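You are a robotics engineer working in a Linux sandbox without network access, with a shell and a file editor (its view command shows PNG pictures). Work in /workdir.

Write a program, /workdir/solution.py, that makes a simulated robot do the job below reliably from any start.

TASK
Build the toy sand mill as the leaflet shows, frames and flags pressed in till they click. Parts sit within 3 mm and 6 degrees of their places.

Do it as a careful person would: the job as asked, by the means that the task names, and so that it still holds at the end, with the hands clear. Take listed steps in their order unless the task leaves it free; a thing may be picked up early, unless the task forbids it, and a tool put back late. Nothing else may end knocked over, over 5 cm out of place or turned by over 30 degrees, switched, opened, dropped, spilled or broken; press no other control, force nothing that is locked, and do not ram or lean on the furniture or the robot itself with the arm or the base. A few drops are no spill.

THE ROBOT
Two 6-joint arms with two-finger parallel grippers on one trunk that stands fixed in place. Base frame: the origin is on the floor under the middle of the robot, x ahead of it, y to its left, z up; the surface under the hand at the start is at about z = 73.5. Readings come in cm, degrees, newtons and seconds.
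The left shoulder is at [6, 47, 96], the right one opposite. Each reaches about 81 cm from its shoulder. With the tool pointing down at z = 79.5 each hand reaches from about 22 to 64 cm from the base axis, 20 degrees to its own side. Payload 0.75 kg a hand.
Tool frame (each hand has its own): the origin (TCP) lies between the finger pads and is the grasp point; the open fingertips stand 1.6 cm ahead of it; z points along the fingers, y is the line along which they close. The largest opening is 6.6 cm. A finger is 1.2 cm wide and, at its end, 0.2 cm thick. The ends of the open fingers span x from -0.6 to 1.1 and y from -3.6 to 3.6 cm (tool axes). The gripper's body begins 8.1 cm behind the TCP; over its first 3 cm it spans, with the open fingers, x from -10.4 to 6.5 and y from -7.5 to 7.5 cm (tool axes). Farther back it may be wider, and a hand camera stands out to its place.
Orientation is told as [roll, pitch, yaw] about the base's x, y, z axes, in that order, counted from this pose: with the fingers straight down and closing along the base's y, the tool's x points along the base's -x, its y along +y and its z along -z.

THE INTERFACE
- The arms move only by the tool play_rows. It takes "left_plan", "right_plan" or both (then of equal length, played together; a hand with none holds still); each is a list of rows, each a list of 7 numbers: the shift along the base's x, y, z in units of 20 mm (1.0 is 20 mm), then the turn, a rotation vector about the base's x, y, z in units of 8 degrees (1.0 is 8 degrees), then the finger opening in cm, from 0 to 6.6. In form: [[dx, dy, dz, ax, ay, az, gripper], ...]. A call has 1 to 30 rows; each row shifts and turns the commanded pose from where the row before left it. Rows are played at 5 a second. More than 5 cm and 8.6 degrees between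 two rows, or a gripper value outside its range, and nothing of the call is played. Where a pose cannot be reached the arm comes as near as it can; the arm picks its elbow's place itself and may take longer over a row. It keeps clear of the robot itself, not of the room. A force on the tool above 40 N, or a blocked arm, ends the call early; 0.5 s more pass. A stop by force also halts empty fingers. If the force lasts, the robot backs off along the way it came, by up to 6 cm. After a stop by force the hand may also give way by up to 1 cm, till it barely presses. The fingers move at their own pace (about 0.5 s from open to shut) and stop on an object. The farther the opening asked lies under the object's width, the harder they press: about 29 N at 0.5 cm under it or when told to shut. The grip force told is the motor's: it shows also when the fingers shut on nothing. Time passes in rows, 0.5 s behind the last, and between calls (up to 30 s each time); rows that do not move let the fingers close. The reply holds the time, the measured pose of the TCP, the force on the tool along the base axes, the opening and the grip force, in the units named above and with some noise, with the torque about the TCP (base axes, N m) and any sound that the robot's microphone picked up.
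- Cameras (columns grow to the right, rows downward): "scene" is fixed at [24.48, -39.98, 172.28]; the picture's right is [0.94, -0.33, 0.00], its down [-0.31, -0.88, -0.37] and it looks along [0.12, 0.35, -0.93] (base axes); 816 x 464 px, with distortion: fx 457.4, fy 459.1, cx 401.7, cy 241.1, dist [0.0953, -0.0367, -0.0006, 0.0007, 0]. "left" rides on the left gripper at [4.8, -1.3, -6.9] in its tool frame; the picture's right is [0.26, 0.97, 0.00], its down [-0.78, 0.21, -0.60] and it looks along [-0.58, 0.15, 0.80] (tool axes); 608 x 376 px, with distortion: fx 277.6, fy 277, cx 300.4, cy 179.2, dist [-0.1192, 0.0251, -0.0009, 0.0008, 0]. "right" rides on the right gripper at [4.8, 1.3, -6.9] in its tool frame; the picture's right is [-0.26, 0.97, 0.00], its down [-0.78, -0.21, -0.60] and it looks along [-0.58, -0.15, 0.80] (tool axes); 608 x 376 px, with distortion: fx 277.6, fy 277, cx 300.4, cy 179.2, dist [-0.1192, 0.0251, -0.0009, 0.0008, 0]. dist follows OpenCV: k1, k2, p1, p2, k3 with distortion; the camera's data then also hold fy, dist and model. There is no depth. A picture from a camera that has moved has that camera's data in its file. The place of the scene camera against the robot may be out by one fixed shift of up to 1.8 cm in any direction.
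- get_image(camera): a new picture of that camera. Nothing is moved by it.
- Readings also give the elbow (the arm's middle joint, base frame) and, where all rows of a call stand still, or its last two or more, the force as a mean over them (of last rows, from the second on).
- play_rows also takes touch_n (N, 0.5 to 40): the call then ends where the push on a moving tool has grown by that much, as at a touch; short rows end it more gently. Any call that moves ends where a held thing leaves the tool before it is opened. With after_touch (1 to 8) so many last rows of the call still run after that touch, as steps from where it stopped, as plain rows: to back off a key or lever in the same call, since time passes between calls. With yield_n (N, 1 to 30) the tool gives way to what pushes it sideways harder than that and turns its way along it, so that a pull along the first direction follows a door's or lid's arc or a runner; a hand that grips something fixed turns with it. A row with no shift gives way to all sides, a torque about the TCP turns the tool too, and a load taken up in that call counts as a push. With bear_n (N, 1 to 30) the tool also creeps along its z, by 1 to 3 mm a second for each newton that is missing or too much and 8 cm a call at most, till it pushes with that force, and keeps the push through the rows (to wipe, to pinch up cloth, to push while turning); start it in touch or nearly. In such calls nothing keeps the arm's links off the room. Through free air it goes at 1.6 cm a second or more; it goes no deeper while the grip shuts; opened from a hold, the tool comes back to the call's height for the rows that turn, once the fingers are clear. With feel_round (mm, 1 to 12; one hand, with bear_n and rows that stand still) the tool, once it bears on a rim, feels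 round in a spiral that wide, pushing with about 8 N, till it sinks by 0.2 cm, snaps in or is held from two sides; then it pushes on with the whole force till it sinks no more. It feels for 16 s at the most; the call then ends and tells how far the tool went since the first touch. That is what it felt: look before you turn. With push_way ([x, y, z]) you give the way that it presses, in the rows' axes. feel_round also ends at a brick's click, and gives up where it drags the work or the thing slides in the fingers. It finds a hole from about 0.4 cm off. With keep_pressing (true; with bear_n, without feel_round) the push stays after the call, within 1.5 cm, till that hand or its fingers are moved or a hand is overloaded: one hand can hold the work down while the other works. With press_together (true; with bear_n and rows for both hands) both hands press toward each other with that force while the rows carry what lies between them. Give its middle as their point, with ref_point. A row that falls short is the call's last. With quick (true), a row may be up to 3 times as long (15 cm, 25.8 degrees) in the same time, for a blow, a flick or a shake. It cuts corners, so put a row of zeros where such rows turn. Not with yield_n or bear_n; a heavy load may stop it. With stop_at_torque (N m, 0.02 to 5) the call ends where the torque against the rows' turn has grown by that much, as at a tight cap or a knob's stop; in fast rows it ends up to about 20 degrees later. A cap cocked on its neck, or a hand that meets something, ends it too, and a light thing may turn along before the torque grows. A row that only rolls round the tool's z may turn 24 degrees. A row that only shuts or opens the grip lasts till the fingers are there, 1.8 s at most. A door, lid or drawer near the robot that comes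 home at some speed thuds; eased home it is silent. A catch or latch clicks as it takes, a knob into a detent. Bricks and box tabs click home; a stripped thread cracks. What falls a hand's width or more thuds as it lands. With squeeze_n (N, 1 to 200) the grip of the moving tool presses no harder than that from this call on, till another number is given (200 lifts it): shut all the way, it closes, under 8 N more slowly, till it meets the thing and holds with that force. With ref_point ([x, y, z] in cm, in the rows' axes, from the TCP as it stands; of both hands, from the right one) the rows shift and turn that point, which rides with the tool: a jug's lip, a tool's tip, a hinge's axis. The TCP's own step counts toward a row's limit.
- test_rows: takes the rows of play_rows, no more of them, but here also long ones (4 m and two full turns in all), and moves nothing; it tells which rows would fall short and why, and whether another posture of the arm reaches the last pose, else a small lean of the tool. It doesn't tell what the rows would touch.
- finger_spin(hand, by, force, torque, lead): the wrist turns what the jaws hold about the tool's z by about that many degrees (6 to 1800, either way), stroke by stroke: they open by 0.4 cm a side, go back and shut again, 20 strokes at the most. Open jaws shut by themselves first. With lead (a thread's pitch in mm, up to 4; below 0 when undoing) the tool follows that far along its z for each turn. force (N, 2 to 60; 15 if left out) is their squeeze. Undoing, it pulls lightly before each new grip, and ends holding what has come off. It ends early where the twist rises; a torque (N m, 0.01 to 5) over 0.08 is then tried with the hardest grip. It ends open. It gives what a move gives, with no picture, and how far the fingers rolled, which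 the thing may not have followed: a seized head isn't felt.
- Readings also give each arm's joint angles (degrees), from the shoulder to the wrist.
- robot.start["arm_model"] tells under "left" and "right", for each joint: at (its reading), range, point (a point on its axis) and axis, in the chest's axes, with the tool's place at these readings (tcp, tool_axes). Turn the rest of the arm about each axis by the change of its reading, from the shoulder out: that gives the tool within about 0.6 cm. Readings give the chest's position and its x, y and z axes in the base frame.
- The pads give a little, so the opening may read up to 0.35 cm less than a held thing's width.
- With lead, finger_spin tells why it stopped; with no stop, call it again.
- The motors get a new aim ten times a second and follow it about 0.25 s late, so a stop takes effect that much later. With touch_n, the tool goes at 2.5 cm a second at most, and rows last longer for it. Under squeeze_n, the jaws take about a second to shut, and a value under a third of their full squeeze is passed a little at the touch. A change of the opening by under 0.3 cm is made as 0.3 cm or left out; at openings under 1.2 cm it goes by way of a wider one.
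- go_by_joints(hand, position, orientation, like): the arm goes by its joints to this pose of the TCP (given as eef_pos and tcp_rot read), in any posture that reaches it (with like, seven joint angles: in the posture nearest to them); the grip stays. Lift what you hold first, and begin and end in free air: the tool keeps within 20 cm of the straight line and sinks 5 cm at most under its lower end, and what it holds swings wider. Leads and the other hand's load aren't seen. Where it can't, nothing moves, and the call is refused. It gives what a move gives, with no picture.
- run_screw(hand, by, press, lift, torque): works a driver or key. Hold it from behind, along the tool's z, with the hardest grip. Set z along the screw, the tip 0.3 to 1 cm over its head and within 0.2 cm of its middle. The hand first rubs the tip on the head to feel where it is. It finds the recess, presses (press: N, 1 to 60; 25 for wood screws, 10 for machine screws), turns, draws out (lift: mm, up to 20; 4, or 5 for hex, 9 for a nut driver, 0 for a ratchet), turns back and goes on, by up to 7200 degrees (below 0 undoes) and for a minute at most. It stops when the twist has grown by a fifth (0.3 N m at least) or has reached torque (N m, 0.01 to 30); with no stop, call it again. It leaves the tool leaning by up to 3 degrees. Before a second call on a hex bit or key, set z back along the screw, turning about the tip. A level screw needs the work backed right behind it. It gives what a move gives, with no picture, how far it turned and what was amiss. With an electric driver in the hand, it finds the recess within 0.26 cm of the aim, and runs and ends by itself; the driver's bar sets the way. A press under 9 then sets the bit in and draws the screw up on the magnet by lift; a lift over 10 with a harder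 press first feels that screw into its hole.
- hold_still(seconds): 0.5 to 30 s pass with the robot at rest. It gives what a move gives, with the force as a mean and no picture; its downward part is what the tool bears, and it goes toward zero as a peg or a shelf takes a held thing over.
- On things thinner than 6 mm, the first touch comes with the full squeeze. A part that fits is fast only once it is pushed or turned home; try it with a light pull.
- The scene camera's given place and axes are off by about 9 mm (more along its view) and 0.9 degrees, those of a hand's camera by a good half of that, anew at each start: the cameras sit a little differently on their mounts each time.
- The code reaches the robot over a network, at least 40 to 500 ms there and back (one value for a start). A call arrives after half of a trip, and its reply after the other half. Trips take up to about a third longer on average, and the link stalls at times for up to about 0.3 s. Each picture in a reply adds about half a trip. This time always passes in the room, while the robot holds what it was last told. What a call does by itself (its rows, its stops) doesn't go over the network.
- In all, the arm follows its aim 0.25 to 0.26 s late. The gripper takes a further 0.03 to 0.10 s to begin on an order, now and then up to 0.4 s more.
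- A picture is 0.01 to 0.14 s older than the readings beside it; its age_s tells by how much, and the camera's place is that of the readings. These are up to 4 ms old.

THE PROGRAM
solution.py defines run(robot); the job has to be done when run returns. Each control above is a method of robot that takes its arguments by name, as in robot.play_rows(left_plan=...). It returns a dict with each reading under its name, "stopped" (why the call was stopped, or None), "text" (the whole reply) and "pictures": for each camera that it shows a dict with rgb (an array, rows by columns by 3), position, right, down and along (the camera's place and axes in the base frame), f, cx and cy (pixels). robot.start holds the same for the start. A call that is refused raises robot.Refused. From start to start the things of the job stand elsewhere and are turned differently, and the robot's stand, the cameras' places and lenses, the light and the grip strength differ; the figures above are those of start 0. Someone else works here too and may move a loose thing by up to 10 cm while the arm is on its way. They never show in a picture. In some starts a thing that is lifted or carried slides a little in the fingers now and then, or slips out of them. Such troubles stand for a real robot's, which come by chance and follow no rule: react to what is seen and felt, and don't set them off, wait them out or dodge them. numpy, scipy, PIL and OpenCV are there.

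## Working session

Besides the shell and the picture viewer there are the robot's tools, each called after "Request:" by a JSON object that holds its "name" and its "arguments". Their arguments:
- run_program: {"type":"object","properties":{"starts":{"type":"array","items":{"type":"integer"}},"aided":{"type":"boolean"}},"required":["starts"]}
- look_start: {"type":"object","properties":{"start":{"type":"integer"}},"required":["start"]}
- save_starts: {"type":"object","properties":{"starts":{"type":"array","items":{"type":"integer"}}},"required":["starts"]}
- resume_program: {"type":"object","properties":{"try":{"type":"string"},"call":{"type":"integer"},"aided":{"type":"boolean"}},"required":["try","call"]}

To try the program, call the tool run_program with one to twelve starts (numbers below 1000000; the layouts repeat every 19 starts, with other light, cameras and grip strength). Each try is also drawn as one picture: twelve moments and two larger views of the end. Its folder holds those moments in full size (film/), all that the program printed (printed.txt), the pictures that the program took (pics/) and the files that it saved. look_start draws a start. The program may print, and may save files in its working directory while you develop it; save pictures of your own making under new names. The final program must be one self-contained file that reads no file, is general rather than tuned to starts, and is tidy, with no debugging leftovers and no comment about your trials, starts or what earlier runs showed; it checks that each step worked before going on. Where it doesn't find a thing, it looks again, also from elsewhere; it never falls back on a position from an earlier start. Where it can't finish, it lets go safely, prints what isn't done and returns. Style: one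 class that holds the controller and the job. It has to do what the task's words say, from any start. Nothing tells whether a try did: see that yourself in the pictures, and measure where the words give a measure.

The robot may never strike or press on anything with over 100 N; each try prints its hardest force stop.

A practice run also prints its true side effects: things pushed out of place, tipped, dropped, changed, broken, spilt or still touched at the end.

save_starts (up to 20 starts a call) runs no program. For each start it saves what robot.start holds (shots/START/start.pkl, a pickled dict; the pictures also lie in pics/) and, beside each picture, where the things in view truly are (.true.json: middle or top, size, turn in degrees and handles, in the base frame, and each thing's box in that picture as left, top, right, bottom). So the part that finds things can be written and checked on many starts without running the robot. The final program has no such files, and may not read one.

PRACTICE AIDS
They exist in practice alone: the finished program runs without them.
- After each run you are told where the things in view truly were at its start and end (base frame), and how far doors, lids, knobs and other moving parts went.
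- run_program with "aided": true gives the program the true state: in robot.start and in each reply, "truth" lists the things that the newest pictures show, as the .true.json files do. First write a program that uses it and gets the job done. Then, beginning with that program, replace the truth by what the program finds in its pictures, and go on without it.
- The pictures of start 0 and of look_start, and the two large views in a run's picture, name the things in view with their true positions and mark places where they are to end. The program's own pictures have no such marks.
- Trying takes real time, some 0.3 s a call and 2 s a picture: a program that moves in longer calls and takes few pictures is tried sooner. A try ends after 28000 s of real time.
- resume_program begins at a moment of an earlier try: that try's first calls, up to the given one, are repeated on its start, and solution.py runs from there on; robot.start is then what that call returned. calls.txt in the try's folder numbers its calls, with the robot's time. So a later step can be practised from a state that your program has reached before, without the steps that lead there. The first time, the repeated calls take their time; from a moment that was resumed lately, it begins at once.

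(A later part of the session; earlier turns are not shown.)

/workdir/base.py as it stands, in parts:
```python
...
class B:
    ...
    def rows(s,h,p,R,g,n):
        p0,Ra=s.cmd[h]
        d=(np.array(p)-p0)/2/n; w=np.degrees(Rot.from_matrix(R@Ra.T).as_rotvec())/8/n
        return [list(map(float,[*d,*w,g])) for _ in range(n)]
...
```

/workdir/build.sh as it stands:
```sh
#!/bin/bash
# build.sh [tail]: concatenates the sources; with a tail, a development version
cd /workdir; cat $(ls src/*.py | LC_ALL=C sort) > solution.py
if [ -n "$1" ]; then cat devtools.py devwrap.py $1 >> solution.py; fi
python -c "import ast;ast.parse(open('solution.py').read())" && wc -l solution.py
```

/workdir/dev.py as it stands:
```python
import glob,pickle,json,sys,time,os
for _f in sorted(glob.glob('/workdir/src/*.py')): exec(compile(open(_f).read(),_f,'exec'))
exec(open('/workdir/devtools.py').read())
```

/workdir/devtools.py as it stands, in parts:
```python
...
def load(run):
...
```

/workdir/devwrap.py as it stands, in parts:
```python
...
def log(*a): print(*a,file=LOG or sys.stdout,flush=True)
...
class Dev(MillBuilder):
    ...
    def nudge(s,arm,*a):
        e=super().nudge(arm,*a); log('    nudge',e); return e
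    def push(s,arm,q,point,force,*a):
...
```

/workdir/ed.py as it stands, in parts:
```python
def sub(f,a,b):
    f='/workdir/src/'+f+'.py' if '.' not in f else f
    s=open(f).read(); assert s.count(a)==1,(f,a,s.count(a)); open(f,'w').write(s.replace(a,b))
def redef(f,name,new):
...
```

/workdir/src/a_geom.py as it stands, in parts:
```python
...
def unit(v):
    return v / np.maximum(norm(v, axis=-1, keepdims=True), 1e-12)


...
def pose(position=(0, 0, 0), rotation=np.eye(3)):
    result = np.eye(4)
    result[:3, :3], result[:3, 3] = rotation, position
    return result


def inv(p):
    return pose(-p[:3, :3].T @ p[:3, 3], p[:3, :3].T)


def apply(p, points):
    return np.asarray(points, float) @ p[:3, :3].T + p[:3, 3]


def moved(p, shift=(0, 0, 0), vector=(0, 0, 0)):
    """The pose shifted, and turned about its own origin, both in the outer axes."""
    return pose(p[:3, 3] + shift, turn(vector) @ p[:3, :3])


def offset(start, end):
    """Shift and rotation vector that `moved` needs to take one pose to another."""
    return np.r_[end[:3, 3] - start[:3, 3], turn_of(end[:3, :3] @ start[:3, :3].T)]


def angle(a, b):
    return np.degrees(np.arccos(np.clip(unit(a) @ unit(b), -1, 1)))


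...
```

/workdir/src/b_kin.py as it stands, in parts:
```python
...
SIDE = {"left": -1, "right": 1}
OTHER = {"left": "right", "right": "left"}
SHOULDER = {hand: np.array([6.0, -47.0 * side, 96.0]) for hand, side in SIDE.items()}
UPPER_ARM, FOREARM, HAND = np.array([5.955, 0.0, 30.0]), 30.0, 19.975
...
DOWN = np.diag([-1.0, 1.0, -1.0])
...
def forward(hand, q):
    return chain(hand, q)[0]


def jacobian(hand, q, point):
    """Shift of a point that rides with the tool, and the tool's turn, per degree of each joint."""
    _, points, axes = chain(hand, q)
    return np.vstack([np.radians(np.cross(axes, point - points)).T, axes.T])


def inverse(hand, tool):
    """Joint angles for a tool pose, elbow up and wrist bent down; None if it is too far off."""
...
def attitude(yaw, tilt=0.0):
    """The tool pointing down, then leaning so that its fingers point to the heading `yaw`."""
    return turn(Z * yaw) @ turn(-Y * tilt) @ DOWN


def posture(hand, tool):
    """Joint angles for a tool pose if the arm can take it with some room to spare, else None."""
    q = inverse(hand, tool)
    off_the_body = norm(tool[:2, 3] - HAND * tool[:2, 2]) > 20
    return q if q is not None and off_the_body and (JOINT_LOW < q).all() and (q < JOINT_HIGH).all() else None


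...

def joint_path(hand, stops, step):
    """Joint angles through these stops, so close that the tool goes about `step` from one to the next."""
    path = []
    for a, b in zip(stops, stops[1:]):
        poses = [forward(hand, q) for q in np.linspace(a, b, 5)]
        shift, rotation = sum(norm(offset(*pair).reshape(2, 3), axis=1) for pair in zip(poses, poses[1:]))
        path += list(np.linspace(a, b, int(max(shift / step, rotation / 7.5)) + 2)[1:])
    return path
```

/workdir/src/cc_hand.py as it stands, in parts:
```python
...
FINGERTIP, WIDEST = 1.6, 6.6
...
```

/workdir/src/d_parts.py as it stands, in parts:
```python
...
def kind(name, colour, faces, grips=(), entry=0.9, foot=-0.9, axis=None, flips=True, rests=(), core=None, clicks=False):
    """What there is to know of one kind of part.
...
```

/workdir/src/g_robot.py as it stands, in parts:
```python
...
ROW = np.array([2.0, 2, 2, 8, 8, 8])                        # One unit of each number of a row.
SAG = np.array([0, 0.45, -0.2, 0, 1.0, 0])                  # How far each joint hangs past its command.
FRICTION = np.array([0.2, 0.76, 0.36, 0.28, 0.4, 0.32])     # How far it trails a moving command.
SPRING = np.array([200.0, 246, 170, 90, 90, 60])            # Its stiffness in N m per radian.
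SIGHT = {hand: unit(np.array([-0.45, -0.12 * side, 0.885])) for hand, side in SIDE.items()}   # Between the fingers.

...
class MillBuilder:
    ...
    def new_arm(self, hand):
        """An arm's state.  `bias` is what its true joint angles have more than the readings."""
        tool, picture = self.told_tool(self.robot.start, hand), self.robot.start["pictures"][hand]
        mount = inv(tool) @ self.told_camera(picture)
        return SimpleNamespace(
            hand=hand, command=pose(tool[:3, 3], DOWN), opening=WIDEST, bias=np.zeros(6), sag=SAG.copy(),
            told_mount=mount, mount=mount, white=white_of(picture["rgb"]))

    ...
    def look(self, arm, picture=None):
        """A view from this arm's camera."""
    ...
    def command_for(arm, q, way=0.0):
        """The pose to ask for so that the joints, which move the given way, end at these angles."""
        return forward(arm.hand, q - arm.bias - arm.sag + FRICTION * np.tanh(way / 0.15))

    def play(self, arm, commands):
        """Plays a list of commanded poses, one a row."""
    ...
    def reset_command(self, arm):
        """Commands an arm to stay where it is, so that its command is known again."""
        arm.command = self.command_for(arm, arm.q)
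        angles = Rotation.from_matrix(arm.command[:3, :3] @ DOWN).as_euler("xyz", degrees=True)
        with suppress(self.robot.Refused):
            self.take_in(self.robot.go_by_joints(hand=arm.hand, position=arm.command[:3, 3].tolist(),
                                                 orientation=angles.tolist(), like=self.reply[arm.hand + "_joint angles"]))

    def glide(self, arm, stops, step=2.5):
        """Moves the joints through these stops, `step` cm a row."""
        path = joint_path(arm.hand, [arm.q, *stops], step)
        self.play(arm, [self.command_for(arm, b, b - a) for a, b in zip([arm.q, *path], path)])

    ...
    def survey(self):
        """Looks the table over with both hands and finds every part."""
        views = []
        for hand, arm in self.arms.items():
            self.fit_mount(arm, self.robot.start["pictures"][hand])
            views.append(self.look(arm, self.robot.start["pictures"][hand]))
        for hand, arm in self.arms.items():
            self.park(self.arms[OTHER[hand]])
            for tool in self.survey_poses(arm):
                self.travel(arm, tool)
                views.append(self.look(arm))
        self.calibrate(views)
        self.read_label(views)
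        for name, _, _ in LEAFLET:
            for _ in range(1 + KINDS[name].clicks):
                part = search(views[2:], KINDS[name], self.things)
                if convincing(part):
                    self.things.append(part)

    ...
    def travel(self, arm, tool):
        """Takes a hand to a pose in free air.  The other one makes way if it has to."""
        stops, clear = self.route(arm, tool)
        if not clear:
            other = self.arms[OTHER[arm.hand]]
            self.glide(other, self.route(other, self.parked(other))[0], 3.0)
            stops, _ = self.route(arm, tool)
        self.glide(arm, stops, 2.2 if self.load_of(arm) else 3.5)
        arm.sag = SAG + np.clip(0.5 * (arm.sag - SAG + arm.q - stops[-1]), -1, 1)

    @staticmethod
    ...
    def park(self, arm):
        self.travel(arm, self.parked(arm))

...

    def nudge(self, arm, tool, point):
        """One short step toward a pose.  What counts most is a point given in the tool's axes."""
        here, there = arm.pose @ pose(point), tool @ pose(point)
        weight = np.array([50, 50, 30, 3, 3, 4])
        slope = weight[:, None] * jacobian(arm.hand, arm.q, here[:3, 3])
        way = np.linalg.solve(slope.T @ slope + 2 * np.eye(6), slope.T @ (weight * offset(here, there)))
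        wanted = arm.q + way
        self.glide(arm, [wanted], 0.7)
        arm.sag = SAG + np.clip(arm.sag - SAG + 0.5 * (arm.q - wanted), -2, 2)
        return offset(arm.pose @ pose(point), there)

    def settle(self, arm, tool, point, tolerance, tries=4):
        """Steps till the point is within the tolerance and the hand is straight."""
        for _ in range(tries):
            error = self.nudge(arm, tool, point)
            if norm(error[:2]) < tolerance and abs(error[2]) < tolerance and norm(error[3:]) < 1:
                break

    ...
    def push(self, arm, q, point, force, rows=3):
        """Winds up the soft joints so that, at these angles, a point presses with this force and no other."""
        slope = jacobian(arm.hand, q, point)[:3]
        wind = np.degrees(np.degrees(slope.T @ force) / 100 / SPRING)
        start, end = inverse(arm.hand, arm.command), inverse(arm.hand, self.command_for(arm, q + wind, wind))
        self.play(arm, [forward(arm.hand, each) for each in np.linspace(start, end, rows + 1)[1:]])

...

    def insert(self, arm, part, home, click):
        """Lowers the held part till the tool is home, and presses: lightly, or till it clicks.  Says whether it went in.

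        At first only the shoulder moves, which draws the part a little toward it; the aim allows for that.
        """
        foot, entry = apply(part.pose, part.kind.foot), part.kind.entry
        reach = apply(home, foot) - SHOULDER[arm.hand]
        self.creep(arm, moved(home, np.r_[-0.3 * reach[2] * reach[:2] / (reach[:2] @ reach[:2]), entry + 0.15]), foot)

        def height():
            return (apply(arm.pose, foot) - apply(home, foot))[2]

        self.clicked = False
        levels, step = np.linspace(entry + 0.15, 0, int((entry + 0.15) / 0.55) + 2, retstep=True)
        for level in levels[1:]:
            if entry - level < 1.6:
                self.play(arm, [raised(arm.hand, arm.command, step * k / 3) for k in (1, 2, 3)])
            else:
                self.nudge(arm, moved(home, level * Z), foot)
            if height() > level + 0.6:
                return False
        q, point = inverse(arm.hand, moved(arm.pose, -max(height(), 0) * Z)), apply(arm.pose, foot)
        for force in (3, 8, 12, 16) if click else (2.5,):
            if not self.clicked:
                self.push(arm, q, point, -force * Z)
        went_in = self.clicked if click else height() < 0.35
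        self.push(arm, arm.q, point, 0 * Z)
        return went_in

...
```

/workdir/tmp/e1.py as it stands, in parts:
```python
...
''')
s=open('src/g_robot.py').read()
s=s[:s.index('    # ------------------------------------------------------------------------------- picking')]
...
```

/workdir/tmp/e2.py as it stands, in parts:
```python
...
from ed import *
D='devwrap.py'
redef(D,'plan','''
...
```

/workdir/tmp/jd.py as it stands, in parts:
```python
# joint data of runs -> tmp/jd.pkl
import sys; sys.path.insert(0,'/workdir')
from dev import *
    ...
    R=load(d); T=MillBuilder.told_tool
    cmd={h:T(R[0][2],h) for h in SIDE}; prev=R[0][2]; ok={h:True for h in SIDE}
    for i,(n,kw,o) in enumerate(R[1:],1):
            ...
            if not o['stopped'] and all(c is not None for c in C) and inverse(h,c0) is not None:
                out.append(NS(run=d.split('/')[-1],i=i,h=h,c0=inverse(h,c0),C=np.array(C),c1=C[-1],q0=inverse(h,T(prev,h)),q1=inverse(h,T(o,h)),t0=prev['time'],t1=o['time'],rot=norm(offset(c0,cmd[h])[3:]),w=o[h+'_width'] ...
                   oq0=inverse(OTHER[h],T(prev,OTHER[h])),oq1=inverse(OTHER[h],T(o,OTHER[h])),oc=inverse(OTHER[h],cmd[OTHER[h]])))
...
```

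```bash
cd /workdir && sed -i 's/cmd={h:T(R\[0\]\[2\],h) for h in SIDE}/cmd={h:pose(T(R[0][2],h)[:3,3],DOWN) for h in SIDE}/; s/        if n==.go_by_joints.:/        if n=="go_by_joints":\n            ok[kw["hand"]]=False/; s/NS(run=d.split/NS(raw=ok[h],run=d.split/' tmp/jd.py && python tmp/jd.py '014*' '015*' '016_start4' && cat > tmp/j6.py <<'E'
import sys; sys.path.insert(0,'/workdir')
from dev import *
D=pickle.load(open('tmp/jd.pkl','rb'))
keys=sorted({(d.run,d.h) for d in D if d.raw}); rows=[];y=[];J=[];info=[]
for d in D:
    if d.rot<1e-3 and d.run<'015' or (len(d.C)==3 and d.run<'015'): continue
    q=d.q1; P=forward(d.h,q); Ji=np.linalg.inv(jacobian(d.h,q,P[:3,3]))[:,:3]; s=np.sin(np.radians([q[1]+11.2,q[1]+q[2]])); last=d.C[-1]-(d.C[-2] if len(d.C)>1 and d.run<'015' else d.c0)
    for j in range(6):
        dq=d.q1[j]-d.q0[j]
        if abs(dq)>.2 and last[j]*dq>0 and q[4]>30:
            f=np.zeros((6,5)); sg=-np.sign(dq)
            f[j]=[s[0]*(j==1),s[1]*(j in(1,2))+(j==4),sg,sg*min(abs(last[j]),3)/3,sg*(j==1)*(s.sum()-1.7)]
            n=np.zeros((len(keys),3))
            if d.raw: n[keys.index((d.run,d.h))]=Ji[j]
            rows.append(np.r_[f.ravel(),n.ravel()]); y.append(d.q1[j]-d.c1[j]); J.append(j); info.append((d.run,d.h,sg,abs(last[j])))
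A,y,J=np.array(rows),np.array(y),np.array(J); w=1/np.array([.1,.3,.4,.3,.4,.3])[J]; W=w
for _ in range(8):
    x=np.linalg.lstsq(A*W[:,None],y*W,rcond=None)[0]; r=y-A@x; W=w/np.sqrt(1+(r*w/1.5)**2)
print(x[:30].reshape(6,5)); print(x[30:].reshape(-1,3).T); print([round(1.48*np.median(abs(r[J==j])),2) for j in range(6)])
sg=np.array([i[2] for i in info])
for k in sorted({i[:2] for i in info}):
    m=np.array([i[:2]==k for i in info]); print(k,np.array([np.median(r[m&(J==j)]) for j in range(6)]),np.array([np.median((r*sg)[m&(J==j)]) for j in range(6)]))
E
python tmp/j6.py 2>&1 | grep -v -i 'warn\|return\|ret ='
```

```text
3142
[[-0.   -0.    0.14 -0.09 -0.  ]
 [ 1.02  0.48  0.92 -0.    0.48]
 [-0.    0.5   0.33  0.24 -0.  ]
 [ 0.    0.    0.07  0.38 -0.  ]
 [ 0.   -0.04  0.13  0.2  -0.  ]
 [ 0.   -0.    0.1   0.13  0.  ]]
[[ 0.16  0.05  0.22  0.16  0.12  0.08  0.15  0.08  0.05  0.15  0.06 -0.08  0.08  0.22 -0.2   0.22]
 [ 0.1  -0.11  0.09  0.13 -0.09 -0.11 -0.02 -0.07  0.02 -0.06 -0.1   0.03 -0.04 -0.19 -0.1  -0.19]
 [ 0.87  0.6   0.71  0.7   0.7   0.77  0.85  0.6   1.08  0.67  0.84  0.59  0.85  0.48  0.82  0.48]]
[np.float64(0.15), np.float64(0.23), np.float64(0.37), np.float64(0.27), np.float64(0.33), np.float64(0.35)]
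('014_start0', 'left') [ 0.02 -0.09 -0.    0.3   0.1  -0.13] [-0.01 -0.04  0.14 -0.09  0.2  -0.09]
('014_start0', 'right') [ 0.06  0.01 -0.1   0.14  0.05 -0.35] [-0.01  0.07  0.03 -0.14 -0.15  0.07]
('014_start15', 'left') [0.01 0.01 0.09 0.23 0.05 0.07] [-0.03  0.    0.09  0.07  0.05  0.03]
('014_start15', 'right') [ 0.11  0.12  0.12  0.01 -0.14  0.07] [ 0.01 -0.07  0.13 -0.06  0.07 -0.03]
('014_start16', 'left') [ 0.06  0.02  0.01  0.14  0.07 -0.21] [ 0.01  0.02  0.02  0.01 -0.05 -0.06]
('014_start16', 'right') [ 0.05 -0.07  0.07  0.1  -0.1  -0.24] [-0.    0.01  0.03  0.01 -0.06  0.06]
('014_start4', 'left') [ 0.04  0.01  0.04  0.09  0.06 -0.21] [-0.04 -0.    0.    0.    0.06 -0.07]
('014_start4', 'right') [ 0.03 -0.06  0.03  0.18 -0.07 -0.2 ] [ 0.06  0.05 -0.07  0.11  0.02 -0.02]
('014_start5', 'left') [ 0.05  0.02 -0.02  0.04  0.04 -0.23] [-0.02 -0.04 -0.03  0.01  0.07 -0.02]
('014_start5', 'right') [ 0.05 -0.06 -0.02  0.   -0.11 -0.24] [ 0.06  0.02 -0.1   0.05 -0.01 -0.  ]
('014_start9', 'left') [ 0.05 -0.03  0.08  0.08 -0.01 -0.26] [ 0.05  0.05  0.03 -0.06 -0.11 -0.05]
('014_start9', 'right') [ 0.08 -0.06 -0.15 -0.03  0.1  -0.02] [ 0.02  0.01 -0.04 -0.   -0.03  0.07]
('015_start4', 'left') [ 0.06 -0.05 -0.05  0.03 -0.01 -0.23] [-0.06 -0.07 -0.06  0.03 -0.07  0.12]
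('015_start4', 'right') [ 0.01  0.    0.     nan  0.   -0.09] [ 0.01  0.   -0.     nan  0.   -0.09]
('016_start4', 'left') [ 0.02  0.    0.05 -0.11  0.07 -0.27] [-0.02 -0.2   0.01 -0.11 -0.03 -0.27]
('016_start4', 'right') [ 0.01  0.    0.     nan  0.   -0.09] [ 0.01  0.   -0.     nan  0.   -0.09]
```

```bash
cd /workdir && cat >> tmp/j6.py <<'E'
off=dict(zip(keys,x[30:].reshape(-1,3))); print('---')
S=[]
for d in D:
    if d.run>'015' or (d.rot>1e-3 and len(d.C)<=2):
        c=inverse(d.h,moved(forward(d.h,d.c1),off[d.run,d.h]*d.raw if d.raw else 0*Z)); P=forward(d.h,d.q1)
        if c is None: continue
        o=unit((P[:3,3]-SHOULDER[d.h])*(1,1,0)); M=np.array([o,np.cross(Z,o),Z])
        S.append((c,d.q0,d.q1,M@jacobian(d.h,d.q1,P[:3,3]-2*Z)[:3],M@jacobian(d.h,d.q1,P[:3,3]-8*Z)[:3],M@jacobian(d.h,d.q1,P[:3,3])[3:],d.run>'015'))
c,q0,q1,J2,J8,JR,ex=map(np.array,zip(*S)); s=np.sin(np.radians([q1[:,1]+11.2,q1[:,1]+q1[:,2]]))
def pred(p):
    sag=0*c; sag[:,1]=p[6]*s[0]+p[7]*s[1]; sag[:,2]=p[8]*s[1]; F=np.tile(p[:6],(len(c),1)); F[:,1]+=p[9]*(s.sum(0)-1.7)
    t=c+sag; return np.clip(q0+p[10:16]*(t-q0),t-F,t+F)
for m in (ex,~ex):
    f=lambda p:np.r_[np.einsum('nij,nj->ni',J2,q1-pred(p))[m].ravel()/.08,(q1-pred(p))[m].ravel()/.4]
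    p=least_squares(f,[.14,.9,.35,.15,.2,.15,1,.5,.5,.5]+[.1]*6,loss='soft_l1').x; print(m.sum(),p)
    for K in (J2,J8,JR): e=np.einsum('nij,nj->ni',K,q1-pred(p))[m]; print(np.median(e,0),1.48*np.median(abs(e),0),np.percentile(abs(e),95,axis=0))
E
python tmp/j6.py 2>&1 | sed -n '/---/,$p'
```

```text
---
357 [ 0.12  1.01  0.71  0.3   0.43  0.59  2.44 -0.73  0.49 -1.22  0.09  0.04  0.29  0.    0.46  0.03]
[ 0. -0.  0.] [0.05 0.01 0.05] [0.13 0.07 0.2 ]
[ 0. -0.  0.] [0.07 0.02 0.05] [0.16 0.08 0.2 ]
[-0.   -0.03 -0.01] [0.03 0.14 0.04] [0.14 0.32 0.16]
807 [0.22 0.93 0.54 0.43 0.33 0.5  0.6  0.86 0.45 0.35 0.21 0.07 0.38 0.53 0.78 0.6 ]
[ 0.01 -0.01 -0.  ] [0.1  0.08 0.13] [0.22 0.21 0.3 ]
[ 0.01 -0.01 -0.  ] [0.12 0.09 0.13] [0.27 0.23 0.3 ]
[-0.02 -0.05 -0.  ] [0.17 0.28 0.22] [0.38 0.61 0.43]
```

```bash
cd /workdir && cat ed.py && cp -r src tmp/src_v2 && python - <<'E'
from ed import *
G='src/g_robot.py'
sub(G,'''SAG = np.array([0, 0.45, -0.2, 0, 1.0, 0])                  # How far each joint hangs past its command.
FRICTION = np.array([0.2, 0.76, 0.36, 0.28, 0.4, 0.32])     # How far it trails a moving command.
SPRING = np.array([200.0, 246, 170, 90, 90, 60])            # Its stiffness in N m per radian.
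''','''SPRING = np.array([200.0, 246, 170, 90, 90, 60])            # Each joint's stiffness in N m per radian.
''')
sub('src/b_kin.py','''def joint_path(''','''def lag(q, way):
    """How far the soft joints stay from their command, by weight and by friction, after a move of this way."""
    upper, lower = np.sin(np.radians([q[1] + angle(UPPER_ARM, Z), q[1] + q[2]]))
    sag = np.array([0, upper + 0.5 * lower, 0.5 * lower, 0, 0, 0])
    friction = np.array([0.15, 0.1 + 0.48 * (upper + lower), 0.38, 0.2, 0.15, 0.2])
    return sag - friction * np.tanh(way / 0.15)


def joint_path(''')
sub(G,"command=pose(tool[:3, 3], DOWN), opening=WIDEST, bias=np.zeros(6), sag=SAG.copy(),","command=tool, opening=WIDEST, bias=np.zeros(6), drift=np.zeros(6),")
sub(G,'''`bias` is what its true joint angles have more than the readings."""''','''`bias` is what its true joint angles have more than the readings,
        `drift` what they lately had more than was meant.
        """''')
sub(G,"q - arm.bias - arm.sag + FRICTION * np.tanh(way / 0.15))","q - arm.bias - arm.drift - lag(q - arm.bias, way))")
sub(G,"        arm.sag = SAG + np.clip(0.5 * (arm.sag - SAG + arm.q - stops[-1]), -1, 1)\n","")
sub(G,"        self.glide(arm, stops, 2.2 if","        arm.drift = np.zeros(6)\n        self.glide(arm, stops, 2.2 if")
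sub(G,'''            views.append(self.look(arm, self.robot.start["pictures"][hand]))
''','''            views.append(self.look(arm, self.robot.start["pictures"][hand]))
            self.reset_command(arm)
''')
redef(G,'glide','''    def glide(self, arm, stops, step, rest=0):
        """Moves the joints through these stops, `step` cm a row, and lets them rest for some rows."""
        path = joint_path(arm.hand, [arm.q, *stops], step)
        commands = [self.command_for(arm, b, b - a) for a, b in zip([arm.q] * 2 + path, path)]
        self.play(arm, commands + commands[-1:] * rest)
''')
redef(G,'nudge','''    def nudge(self, arm, tool, point, free=True):
        """One short step toward a pose.  What counts most is a point given in the tool's axes.  Returns what is left."""
        here, there = arm.pose @ pose(point), tool @ pose(point)
        weight = np.array([50, 50, 30, 3, 3, 4])
        slope = weight[:, None] * jacobian(arm.hand, arm.q, here[:3, 3])
        wanted = arm.q + np.linalg.solve(slope.T @ slope + 2 * np.eye(6), slope.T @ (weight * offset(here, there)))
        self.glide(arm, [wanted], 0.7, 1)
        if free:
            arm.drift = np.clip(arm.drift + 0.3 * (arm.q - wanted), -1, 1)
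        return offset(arm.pose @ pose(point), there)
''')
E
cat > t_joint.py <<'E'

def run(robot):
    b=Dev(robot); out=[]; V=int(os.getcwd().split('start')[-1])//19
    for a in b.arms.values(): b.reset_command(a)
    gain,rest,damp,wr=[(.3,1,[2]*6,3),(0,1,[2]*6,3),(.3,1,[2,4,12,2,1,2],1.5),(.3,3,[2]*6,3)][V]
    def nudge(arm,tool,point):
        here, there = arm.pose @ pose(point), tool @ pose(point); q0=arm.q
        weight = np.array([50, 50, 30, wr, wr, 4])
        slope = weight[:, None] * jacobian(arm.hand, arm.q, here[:3, 3])
        wanted = arm.q + np.linalg.solve(slope.T @ slope + np.diag(damp), slope.T @ (weight * offset(here, there)))
        b.glide(arm, [wanted], 0.7, rest)
        arm.drift = np.clip(arm.drift + gain * (arm.q - wanted), -1, 1)
        e=offset(there,arm.pose @ pose(point)); o=unit((there[:3,3]-SHOULDER[arm.hand])*(1,1,0)); M=np.array([o,np.cross(Z,o),Z])
        return np.r_[M@e[:3],M@e[3:],wanted-q0,arm.q-q0]
    for hand,side in SIDE.items():
        arm=b.arms[hand]; b.park(b.arms[OTHER[hand]])
        for k,(x,y,z,yaw,tilt,f) in enumerate([(37,-4,84,30,10,1),(39,-7,84,45,20,8),(33,-1,84,45,0,8),(36,-4,90,45,20,6),(36,-4,96,45,30,3),(36,-4,94,0,45,3),(36,-4,94,90,45,3),(36,-4,89,-45,0,2)]):
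            home=pose((x,y,z),attitude(side*yaw,tilt)); point=apply(inv(home),home[:3,3]-f*Z)
            if posture(hand,home) is None: continue
            inward=unit((SHOULDER[hand]-home[:3,3])*(1,1,0)); lead=.8*inward+(-1)**k*.65*np.cross(Z,inward)
            b.travel(arm,moved(home,1.6*lead+3.1*Z))
            out.append([nudge(arm,moved(home,s*lead+h*Z),point) for s,h in ((1.1,1.9),(.5,1.5),(0,1.25),(0,1.15),(0,.75),(0,.35),(0,0))])
    pickle.dump(np.array(out),open('id.pkl','wb'))
E
./build.sh t_joint.py
```

```text
def sub(f,a,b):
    f='/workdir/src/'+f+'.py' if '.' not in f else f
    s=open(f).read(); assert s.count(a)==1,(f,a,s.count(a)); open(f,'w').write(s.replace(a,b))
def redef(f,name,new):
    "replace a whole def (function or method) by new text"
    import re
    f='/workdir/src/'+f+'.py' if '.' not in f else f
    L=open(f).read().split('\n'); I=[i for i,l in enumerate(L) if re.match(r'( {4})?def '+name+r'\(',l)]; assert len(I)==1,(name,I)
    i=I[0]; ind=len(L[i])-len(L[i].lstrip()); j=i+1
    while j<len(L) and (not L[j].strip() or len(L[j])-len(L[j].lstrip())>ind): j+=1
    if new:
        while not L[j-1].strip(): j-=1
    open(f,'w').write('\n'.join(L[:i]+(new.strip('\n').split('\n') if new else [])+L[j:]))
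1887 solution.py
```

Request:
{"name": "run_program", "arguments": {"starts": [4,23,42,61], "aided": true}}

```text
start 4: the program ran to its end; ended at 147 s after 124 calls; force stops 0; side effects: none; picture: runs/017_start4/film.png
truly, at the start (base frame, cm): blue mill basin middle [52.5, -5.8, 74.3], turned 63.0 degrees; pink catch cup middle [45.1, 10.6, 75.3], turned 170.0 degrees; large yellow wheel middle [35.9, -28.8, 78.1], turned -91.0 degrees; green mill deck middle [35.7, 25.3, 75.0], turned 94.0 degrees; small purple wheel middle [45.4, -29.0, 77.4], turned -91.0 degrees; white mill deck middle [46.9, 34.2, 74.6], turned -26.0 degrees; red mill funnel middle [36.6, -40.6, 77.2], turned -91.0 degrees; yellow mill sieve middle [48.0, -42.2, 75.7], turned 148.0 degrees; tall red frame middle [53.0, 27.2, 79.6], turned -90.0 degrees; tall red frame middle [53.0, 15.6, 79.6], turned -90.0 degrees; short orange frame middle [53.0, 21.4, 78.5], turned -90.0 degrees; short orange frame middle [53.0, 9.8, 78.5], turned -90.0 degrees; green flag middle [62.8, -35.3, 73.9], turned 174.0 degrees; green flag middle [55.1, -39.1, 78.9], turned -91.0 degrees; frame board middle [44.0, 18.5, 74.5], turned -90.0 degrees; wheel board middle [45.2, -33.8, 76.0], turned -91.0 degrees
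truly, at the end (base frame, cm): blue mill basin middle [52.5, -5.8, 74.3], turned 63.0 degrees; pink catch cup middle [45.1, 10.6, 75.3], turned 170.0 degrees; large yellow wheel middle [35.9, -28.8, 78.1], turned -91.0 degrees; green mill deck middle [35.7, 25.3, 75.0], turned 94.0 degrees; small purple wheel middle [45.4, -29.0, 77.4], turned -91.0 degrees; white mill deck middle [46.9, 34.2, 74.6], turned -26.0 degrees; red mill funnel middle [36.6, -40.6, 77.2], turned -91.0 degrees; yellow mill sieve middle [48.0, -42.2, 75.7], turned 148.0 degrees; tall red frame middle [53.0, 27.2, 79.6], turned -90.0 degrees; tall red frame middle [53.0, 15.6, 79.6], turned -90.0 degrees; short orange frame middle [53.0, 21.4, 78.5], turned -90.0 degrees; short orange frame middle [53.0, 9.8, 78.5], turned -90.0 degrees; green flag middle [62.8, -35.3, 73.9], turned 174.0 degrees; green flag middle [55.1, -39.1, 78.9], turned -91.0 degrees; frame board middle [44.0, 18.5, 74.5], turned -90.0 degrees; wheel board middle [45.2, -33.8, 76.0], turned -91.0 degrees

start 23: the program ran to its end; ended at 162 s after 124 calls; force stops 0; side effects: none; picture: runs/017_start23/film.png
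truly, at the start (base frame, cm): blue mill basin middle [52.5, -5.8, 74.3], turned 63.0 degrees; pink catch cup middle [45.1, 10.6, 75.3], turned 170.0 degrees; large yellow wheel middle [35.9, -28.8, 78.1], turned -91.0 degrees; green mill deck middle [35.7, 25.3, 75.0], turned 94.0 degrees; small purple wheel middle [45.4, -29.0, 77.4], turned -91.0 degrees; white mill deck middle [46.9, 34.2, 74.6], turned -26.0 degrees; red mill funnel middle [36.6, -40.6, 77.2], turned -91.0 degrees; yellow mill sieve middle [48.0, -42.2, 75.7], turned 148.0 degrees; tall red frame middle [53.0, 27.2, 79.6], turned -90.0 degrees; tall red frame middle [53.0, 15.6, 79.6], turned -90.0 degrees; short orange frame middle [53.0, 21.4, 78.5], turned -90.0 degrees; short orange frame middle [53.0, 9.8, 78.5], turned -90.0 degrees; green flag middle [62.8, -35.3, 73.9], turned 174.0 degrees; green flag middle [55.1, -39.1, 78.9], turned -91.0 degrees; frame board middle [44.0, 18.5, 74.5], turned -90.0 degrees; wheel board middle [45.2, -33.8, 76.0], turned -91.0 degrees
truly, at the end (base frame, cm): blue mill basin middle [52.5, -5.8, 74.3], turned 63.0 degrees; pink catch cup middle [45.1, 10.6, 75.3], turned 170.0 degrees; large yellow wheel middle [35.9, -28.8, 78.1], turned -91.0 degrees; green mill deck middle [35.7, 25.3, 75.0], turned 94.0 degrees; small purple wheel middle [45.4, -29.0, 77.4], turned -91.0 degrees; white mill deck middle [46.9, 34.2, 74.6], turned -26.0 degrees; red mill funnel middle [36.6, -40.6, 77.2], turned -91.0 degrees; yellow mill sieve middle [48.0, -42.2, 75.7], turned 148.0 degrees; tall red frame middle [53.0, 27.2, 79.6], turned -90.0 degrees; tall red frame middle [53.0, 15.6, 79.6], turned -90.0 degrees; short orange frame middle [53.0, 21.4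, 78.5], turned -90.0 degrees; short orange frame middle [53.0, 9.8, 78.5], turned -90.0 degrees; green flag middle [62.8, -35.3, 73.9], turned 174.0 degrees; green flag middle [55.1, -39.1, 78.9], turned -91.0 degrees; frame board middle [44.0, 18.5, 74.5], turned -90.0 degrees; wheel board middle [45.2, -33.8, 76.0], turned -91.0 degrees

start 42: the program ran to its end; ended at 145 s after 124 calls; force stops 0; side effects: none; picture: runs/017_start42/film.png
truly, at the start (base frame, cm): blue mill basin middle [52.5, -5.8, 74.3], turned 63.0 degrees; pink catch cup middle [45.1, 10.6, 75.3], turned 170.0 degrees; large yellow wheel middle [35.9, -28.8, 78.1], turned -91.0 degrees; green mill deck middle [35.7, 25.3, 75.0], turned 94.0 degrees; small purple wheel middle [45.4, -29.0, 77.4], turned -91.0 degrees; white mill deck middle [46.9, 34.1, 74.6], turned -26.0 degrees; red mill funnel middle [36.6, -40.6, 77.2], turned -91.0 degrees; yellow mill sieve middle [47.9, -42.2, 75.7], turned 148.0 degrees; tall red frame middle [53.0, 27.2, 79.6], turned -90.0 degrees; tall red frame middle [53.0, 15.6, 79.6], turned -90.0 degrees; short orange frame middle [53.0, 21.4, 78.5], turned -90.0 degrees; short orange frame middle [53.0, 9.8, 78.5], turned -90.0 degrees; green flag middle [62.8, -35.4, 73.9], turned 174.0 degrees; green flag middle [55.1, -39.2, 78.9], turned -91.0 degrees; wheel board middle [45.2, -33.8, 76.0], turned -91.0 degrees; frame board middle [44.0, 18.5, 74.5], turned -90.0 degrees
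truly, at the end (base frame, cm): blue mill basin middle [52.5, -5.8, 74.3], turned 63.0 degrees; pink catch cup middle [45.1, 10.6, 75.3], turned 170.0 degrees; large yellow wheel middle [35.9, -28.8, 78.1], turned -91.0 degrees; green mill deck middle [35.7, 25.3, 75.0], turned 94.0 degrees; small purple wheel middle [45.4, -29.0, 77.4], turned -91.0 degrees; white mill deck middle [46.9, 34.1, 74.6], turned -26.0 degrees; red mill funnel middle [36.6, -40.6, 77.2], turned -91.0 degrees; yellow mill sieve middle [47.9, -42.2, 75.7], turned 148.0 degrees; tall red frame middle [53.0, 27.2, 79.6], turned -90.0 degrees; tall red frame middle [53.0, 15.6, 79.6], turned -90.0 degrees; short orange frame middle [53.0, 21.4, 78.5], turned -90.0 degrees; short orange frame middle [53.0, 9.8, 78.5], turned -90.0 degrees; green flag middle [62.8, -35.4, 73.9], turned 174.0 degrees; green flag middle [55.1, -39.2, 78.9], turned -91.0 degrees; frame board middle [44.0, 18.5, 74.5], turned -90.0 degrees; wheel board middle [45.2, -33.8, 76.0], turned -91.0 degrees

start 61: the program ran to its end; ended at 216 s after 124 calls; force stops 0; side effects: none; picture: runs/017_start61/film.png
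truly, at the start (base frame, cm): blue mill basin middle [52.5, -5.8, 74.3], turned 63.0 degrees; pink catch cup middle [45.1, 10.6, 75.3], turned 170.0 degrees; large yellow wheel middle [35.9, -28.8, 78.1], turned -91.0 degrees; green mill deck middle [35.7, 25.3, 75.0], turned 94.0 degrees; small purple wheel middle [45.4, -29.0, 77.4], turned -91.0 degrees; white mill deck middle [46.9, 34.1, 74.6], turned -26.0 degrees; red mill funnel middle [36.6, -40.6, 77.2], turned -91.0 degrees; yellow mill sieve middle [47.9, -42.2, 75.7], turned 148.0 degrees; tall red frame middle [53.0, 27.2, 79.6], turned -90.0 degrees; tall red frame middle [53.0, 15.6, 79.6], turned -90.0 degrees; short orange frame middle [53.0, 21.4, 78.5], turned -90.0 degrees; short orange frame middle [53.0, 9.8, 78.5], turned -90.0 degrees; green flag middle [62.8, -35.4, 73.9], turned 174.0 degrees; green flag middle [55.1, -39.2, 78.9], turned -91.0 degrees; frame board middle [44.0, 18.5, 74.5], turned -90.0 degrees; wheel board middle [45.2, -33.8, 76.0], turned -91.0 degrees
truly, at the end (base frame, cm): blue mill basin middle [52.5, -5.8, 74.3], turned 63.0 degrees; pink catch cup middle [45.1, 10.6, 75.3], turned 170.0 degrees; large yellow wheel middle [35.9, -28.8, 78.1], turned -91.0 degrees; green mill deck middle [35.7, 25.3, 75.0], turned 94.0 degrees; small purple wheel middle [45.4, -29.0, 77.4], turned -91.0 degrees; white mill deck middle [46.9, 34.1, 74.6], turned -26.0 degrees; yellow mill sieve middle [47.9, -42.2, 75.7], turned 148.0 degrees; tall red frame middle [53.0, 27.2, 79.6], turned -90.0 degrees; tall red frame middle [53.0, 15.6, 79.6], turned -90.0 degrees; short orange frame middle [53.0, 21.4, 78.5], turned -90.0 degrees; short orange frame middle [53.0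, 9.8, 78.5], turned -90.0 degrees; green flag middle [62.8, -35.4, 73.9], turned 174.0 degrees; green flag middle [55.1, -39.2, 78.9], turned -91.0 degrees; frame board middle [44.0, 18.5, 74.5], turned -90.0 degrees; wheel board middle [45.2, -33.8, 76.0], turned -91.0 degrees; sand mill leaflet middle [79.9, -1.0, 86.8], turned -98.0 degrees
```

```bash
cd /workdir && cat > tmp/id3.py <<'E'
import sys,glob,pickle,numpy as np
np.set_printoptions(suppress=True,precision=2,linewidth=200); A=[]
for f in sorted(glob.glob('runs/%s/id.pkl'%sys.argv[1]),key=lambda f:int(f.split('start')[1].split('/')[0])):
    O=pickle.load(open(f,'rb')); print(f,O.shape); A.append(O)
    for i,n in enumerate('rtz'): print(n,' '.join('%3d+-%2d'%(100*m,100*s) for m,s in zip(O[...,i].mean(0),O[...,i].std(0))))
    print('rot',np.sqrt((O[:,3:,3:6]**2).mean((0,1))))
A=np.vstack(A).reshape(-1,18)
for j in range(6):
    w,d=A[:,6+j],A[:,12+j]; print(j,' '.join('n%3d %5.2f+-%.2f|'%(m.sum(),(d-w)[m].mean(),(d-w)[m].std()) if m.any() else ' '*17 for lo,hi in zip((-9,-.5,-.2,-.07,.07,.2,.5),(-.5,-.2,-.07,.07,.2,.5,9)) for m in [(w>lo)&(w<=hi)]))
E
python tmp/id3.py '017*'
```

```text
runs/017_start4/id.pkl (15, 7, 18)
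r -11+-11  -4+- 8  -2+- 6   0+- 7   1+- 7   0+- 5   3+- 8
t  -1+- 9   2+- 8  -1+- 8  -1+- 5  -1+- 5  -3+- 5  -1+- 5
z -11+-10  -5+- 7   0+- 5   5+- 6   4+-11   2+-10   2+-16
rot [0.14 0.33 0.12]
runs/017_start23/id.pkl (15, 7, 18)
r  -9+- 7  -6+- 6  -6+- 6  -5+- 4  -2+- 6  -3+- 7   2+- 9
t   0+- 9   0+- 7   0+- 6  -1+- 4  -1+- 4   0+- 4   0+- 4
z  -9+-11 -11+- 8  -9+- 8  -1+- 5   0+-11   0+-11   0+- 8
rot [0.19 0.42 0.16]
runs/017_start42/id.pkl (15, 7, 18)
r  -8+-10  -5+- 6  -4+- 9   1+- 9   2+- 5   0+- 5   0+- 7
t  -2+- 8  -1+- 7   0+- 7  -1+- 6   0+- 6  -2+- 5  -2+- 4
z -13+-17  -6+- 8  -3+-10   5+- 7   1+- 8  -2+- 9   1+-11
rot [0.46 1.15 0.15]
runs/017_start61/id.pkl (15, 7, 18)
r  -9+- 9   0+- 6  -1+- 8   2+- 4   0+- 9  -2+- 6   3+- 8
t  -1+- 7   0+- 8  -1+- 5  -3+- 6   0+- 5   1+- 5   2+- 4
z -12+-10  -6+- 5  -4+- 4   5+- 5   0+- 9   0+-11   5+-11
rot [0.16 0.32 0.15]
0 n 20  0.01+-0.07| n 69 -0.03+-0.09| n 46  0.04+-0.07| n168  0.00+-0.04| n 45 -0.04+-0.07| n 57 -0.01+-0.10| n 15  0.03+-0.09|
1                                                       n 13 -0.00+-0.04| n 26 -0.07+-0.09| n171 -0.01+-0.14| n210  0.04+-0.17|
2 n106 -0.04+-0.28| n 71  0.07+-0.23| n 74  0.02+-0.18| n 78  0.00+-0.15| n 44  0.03+-0.20| n 44 -0.02+-0.21| n  3  0.03+-0.14|
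3 n 10  0.24+-0.18| n 67  0.09+-0.18| n 95  0.00+-0.12| n130  0.01+-0.10| n 63  0.05+-0.19| n 30 -0.02+-0.26| n 25 -0.30+-0.29|
4 n142  0.11+-0.25| n119  0.03+-0.24| n 59 -0.03+-0.19| n 49 -0.04+-0.19| n 25 -0.04+-0.18| n 26 -0.09+-0.21|                  
5 n 30  0.03+-0.33| n 68 -0.06+-0.27| n 74 -0.05+-0.20| n 64 -0.01+-0.16| n 81  0.02+-0.17| n 84  0.02+-0.22| n 19  0.05+-0.20|
```

```bash
cd /workdir && python - <<'E'
from ed import *
G='src/g_robot.py'
sub('src/b_kin.py','0.38, 0.2, 0.15, 0.2]','0.45, 0.3, 0.2, 0.2]')
sub(G,", drift=np.zeros(6),",",")
sub(G,'''have more than the readings,
        `drift` what they lately had more than was meant.
        """''','''have more than the readings."""''')
sub(G,"arm.drift - lag","lag")
sub(G,"        arm.drift = np.zeros(6)\n","")
redef(G,'nudge','''    def nudge(self, arm, tool, point):
        """One short step toward a pose.  What counts most is a point given in the tool's axes.  Returns what is left."""
        here, there = arm.pose @ pose(point), tool @ pose(point)
        weight = np.array([50, 50, 30, 3, 3, 4])
        slope = weight[:, None] * jacobian(arm.hand, arm.q, here[:3, 3])
        way = np.linalg.solve(slope.T @ slope + 2 * np.eye(6), slope.T @ (weight * offset(here, there)))
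        self.glide(arm, [arm.q + way], 0.7, 1)
        return offset(arm.pose @ pose(point), there)
''')
redef(G,'creep','')
sub(G,"abs(error[2]) < tolerance and","abs(error[2]) < 0.25 and")
redef(G,'insert','''    def insert(self, arm, part, home, click):
        """Lowers the held part till the tool is home, and presses: lightly, or till it clicks.  Says whether it went in."""
        foot, top = apply(part.pose, part.kind.foot), part.kind.entry + 0.3
        self.settle(arm, moved(home, top * Z), foot, 0.09)
        self.clicked = False
        for level in np.linspace(top, 0, int(top / 0.5) + 2)[1:]:
            height = -self.nudge(arm, moved(home, level * Z), foot)[2]
            if height > 0.42:
                return False
        q, point = inverse(arm.hand, moved(arm.pose, -max(height, 0) * Z)), apply(arm.pose, foot)
        for force in (4, 8, 12, 16) if click else (2,):
            if not self.clicked:
                self.push(arm, q, point, -force * Z)
        went_in = self.clicked if click else (apply(arm.pose, foot) - apply(home, foot))[2] < 0.35
        self.push(arm, arm.q, point, 0 * Z)
        return went_in
''')
redef('devwrap.py','creep','')
sub('devwrap.py',"log('    nudge',e)","getattr(s,'trace',None) or log('    nudge',e)")
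E
grep -n "STEP 2" -A40 runs/014_start0/log.txt | cut -c1-170 | head -48;  grep -n "STEP 1" -A8 runs/014_start0/log.txt | cut -c1-170; cat tmp/mv.py
```

```text
130:STEP 2 red frame [125 t203 cpu71]
131- plan [125 t203 cpu72] red frame [52.99 15.81 79.51] left [53.  15.5 82.8] yaw-90 tilt-0 roll0 w 4.4 direct
132-  travel [126 t207 cpu72] l [50.3 18.8 89.5] yaw-60 tilt-0 roll0 q [ 32.  39.  63.  -0.  78. -27.] err 0.3 0.6
133-  fit#18 red frame  s0.13 n16 [-0.12  0.08 -0.22 -4.68  1.44  1.77] | views [0.13]
134-  fit#19 red frame  s0.16 n21 [-0.08  0.09 -0.21  0.25  1.64  1.4 ] | views [0.16]
135-MISHAP [127 t207 cpu72] the red frame is not where it was
136-  travel [128 t210 cpu73] l [42.7 19.6 97.7] yaw-34 tilt-0 roll0 q [37. 20. 77.  0. 82.  3.] err 0.3 0.3
137-  travel [130 t212 cpu73] l [44.   9.5 97.7] yaw21 tilt-0 roll0 q [45. 39. 47. -0. 94. 66.] err 0.1 0.3
138-  search red frame ('m0.76 d0.33', array([53.18, 17.4 , 79.34]), 20)
139- plan [131 t212 cpu75] red frame [53.18 17.4  79.34] left [53.2 18.2 82.5] yaw-90 tilt15 roll-1 w 4.4 direct
140-  travel [132 t217 cpu75] l [50.5 20.4 89.3] yaw-60 tilt-0 roll0 q [ 30.  37.  67.   1.  76. -30.] err 0.3 0.5
141-  fit#20 red frame  s0.64 n84 [-0.04  0.07  0.11 -0.17 -0.52  0.34] | views [0.64]
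142-  fit#21 red frame  s0.62 n81 [-0.04  0.07  0.12 -0.21 -0.53  0.33] | views [0.62]
143-  travel [134 t220 cpu75] l [52.5 18.4 87.2] yaw-90 tilt15 roll0 q [ 27.  39.  69.  15.  66. -68.] err 0.2 0.2
144-  fit#22 red frame  s0.57 n149 [-0.07 -0.44  0.19 -3.36  0.46  0.32] | views [0.68 0.47]
145-MISHAP [135 t220 cpu75] the red frame is no longer where it was
146-  travel [136 t223 cpu76] l [42.7 20.6 97.7] yaw-32 tilt-0 roll0 q [36. 20. 79.  0. 82.  3.] err 0.2 0.3
147-  travel [138 t225 cpu76] l [44.2 10.5 97.7] yaw23 tilt-0 roll0 q [44. 37. 50. -0. 93. 66.] err 0.2 0.3
148-  search red frame ('m0.76 d0.30', array([53.12, 17.35, 79.41]), 20)
149- plan [139 t225 cpu78] red frame [53.12 17.35 79.41] left [53.2 18.1 82.6] yaw-90 tilt15 roll-1 w 4.4 direct
150-  travel [140 t230 cpu78] l [50.5 20.4 89.4] yaw-60 tilt-0 roll0 q [ 30.  37.  67.   0.  76. -29.] err 0.3 0.5
151-  fit#23 red frame  s0.68 n83 [-0.25  0.14  0.17  0.04 -0.18 -0.98] | views [0.68]
152-  fit#24 red frame  s0.67 n83 [-0.29  0.14  0.17  0.04  0.04 -1.09] | views [0.67]
153-  travel [142 t233 cpu78] l [52.4 18.4 87.4] yaw-91 tilt15 roll0 q [ 27.  39.  68.  15.  67. -69.] err 0.1 0.4
154-  fit#25 red frame  s0.56 n160 [ 0.09 -0.1  -0.11  0.05  0.14  1.02] | views [0.69 0.46]
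155-MISHAP [143 t233 cpu78] the red frame is no longer where it was
156-  travel [144 t236 cpu79] l [42.7 20.8 97.7] yaw-32 tilt-0 roll0 q [35. 19. 79.  0. 82.  3.] err 0.2 0.3
157-  travel [146 t239 cpu79] l [44.2 10.7 97.7] yaw23 tilt-0 roll0 q [44. 37. 50. -0. 93. 66.] err 0.2 0.3
158-  search red frame ('m0.74 d0.31', array([53.15, 17.36, 79.4 ]), 20)
159- plan [147 t239 cpu81] red frame [53.15 17.36 79.4 ] left [53.2 18.2 82.6] yaw-90 tilt15 roll-1 w 4.4 direct
160-  travel [148 t244 cpu81] l [50.5 20.4 89.3] yaw-60 tilt-0 roll0 q [ 30.  37.  67.   0.  77. -29.] err 0.3 0.4
161-  fit#26 red frame  s0.71 n92 [-0.14  0.14  0.21  0.14  0.29 -0.49] | views [0.71]
162-  fit#27 red frame  s0.70 n93 [-0.17  0.16  0.26  0.14  0.38 -0.57] | views [0.7]
163-  travel [150 t246 cpu81] l [52.4 18.4 87.3] yaw-90 tilt15 roll-0 q [ 27.  39.  69.  14.  66. -68.] err 0.1 0.4
164-  fit#28 red frame  s0.56 n151 [ 0.12 -0.07 -0.06  0.02 -0.28  0.66] | views [0.7  0.44]
165-MISHAP [151 t246 cpu81] the red frame is no longer where it was
166-  travel [152 t249 cpu82] l [42.7 20.8 97.7] yaw-32 tilt-0 roll0 q [35. 19. 80.  0. 81.  3.] err 0.2 0.2
167-  travel [154 t252 cpu82] l [44.2 10.8 97.7] yaw23 tilt-0 roll0 q [44. 37. 50. -0. 93. 66.] err 0.2 0.4
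168-  search red frame ('m0.75 d0.30', array([53.13, 17.37, 79.37]), 20)
169- plan [155 t252 cpu83] red frame [53.13 17.37 79.37] left [53.2 18.2 82.6] yaw-90 tilt15 roll-1 w 4.4 direct
170-  travel [156 t257 cpu84] l [50.5 20.4 89.3] yaw-60 tilt-0 roll0 q [ 30.  37.  67.   0.  76. -30.] err 0.3 0.5
94:STEP 1 red frame [90 t153 cpu68]
95- plan [90 t153 cpu68] red frame [53.02 27.38 79.36] left [53.  27.3 82.7] yaw-89 tilt20 roll0 w 4.4 direct
96-  travel [91 t158 cpu69] l [50.4 30.4 89.3] yaw-59 tilt-0 roll0 q [ 20.  28.  82.  -0.  70. -39.] err 0.4 0.2
97-  fit#11 red frame  s0.69 n88 [-0.19  0.16  0.13  0.14  0.43  0.08] | views [0.69]
98-  fit#12 red frame  s0.69 n86 [-0.19  0.15  0.13  0.14  0.44  0.12] | views [0.69]
99-  travel [93 t161 cpu69] l [52.2 27.4 87.5] yaw-89 tilt20 roll-0 q [ 16.  31.  83.  21.  62. -83.] err 0.0 0.5
100-  fit#13 red frame  s0.81 n261 [ 0.06 -0.1   0.03 -0.34 -0.22  0.1 ] | views [0.71 0.87]
101-    nudge [ 0.03  0.07 -0.05 -0.22 -0.23  0.12]
102-    nudge [ 0.19 -0.01  0.07 -0.34 -0.6   0.12]
# when did things move (truth), other than while held: python tmp/mv.py RUN [name] [from to]
import sys; sys.path.insert(0,'/workdir')
from dev import *
R=load(sys.argv[1]); last={}; name=sys.argv[2] if len(sys.argv)>2 else ''
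lo,hi=(int(sys.argv[3]),int(sys.argv[4])) if len(sys.argv)>4 else (0,1e9)
for i,(n,kw,o) in enumerate(R):
    for t in o.get('truth') or []:
        if name not in t['name']: continue
        L=last.setdefault(t['name'],[]); v=np.r_[t['centre'],t['tilt']/10]
        if not any(norm(v-x)<0.25 for x in L):
            if lo<=i<=hi: print(i,n,'t%.0f'%o.get('time',0),t['name'],t['centre'],t['yaw'],t['tilt'])
            L.append(v); L[:]=L[-(3 if 'frame' in t['name'] or 'flag' in t['name'] else 1):]
```

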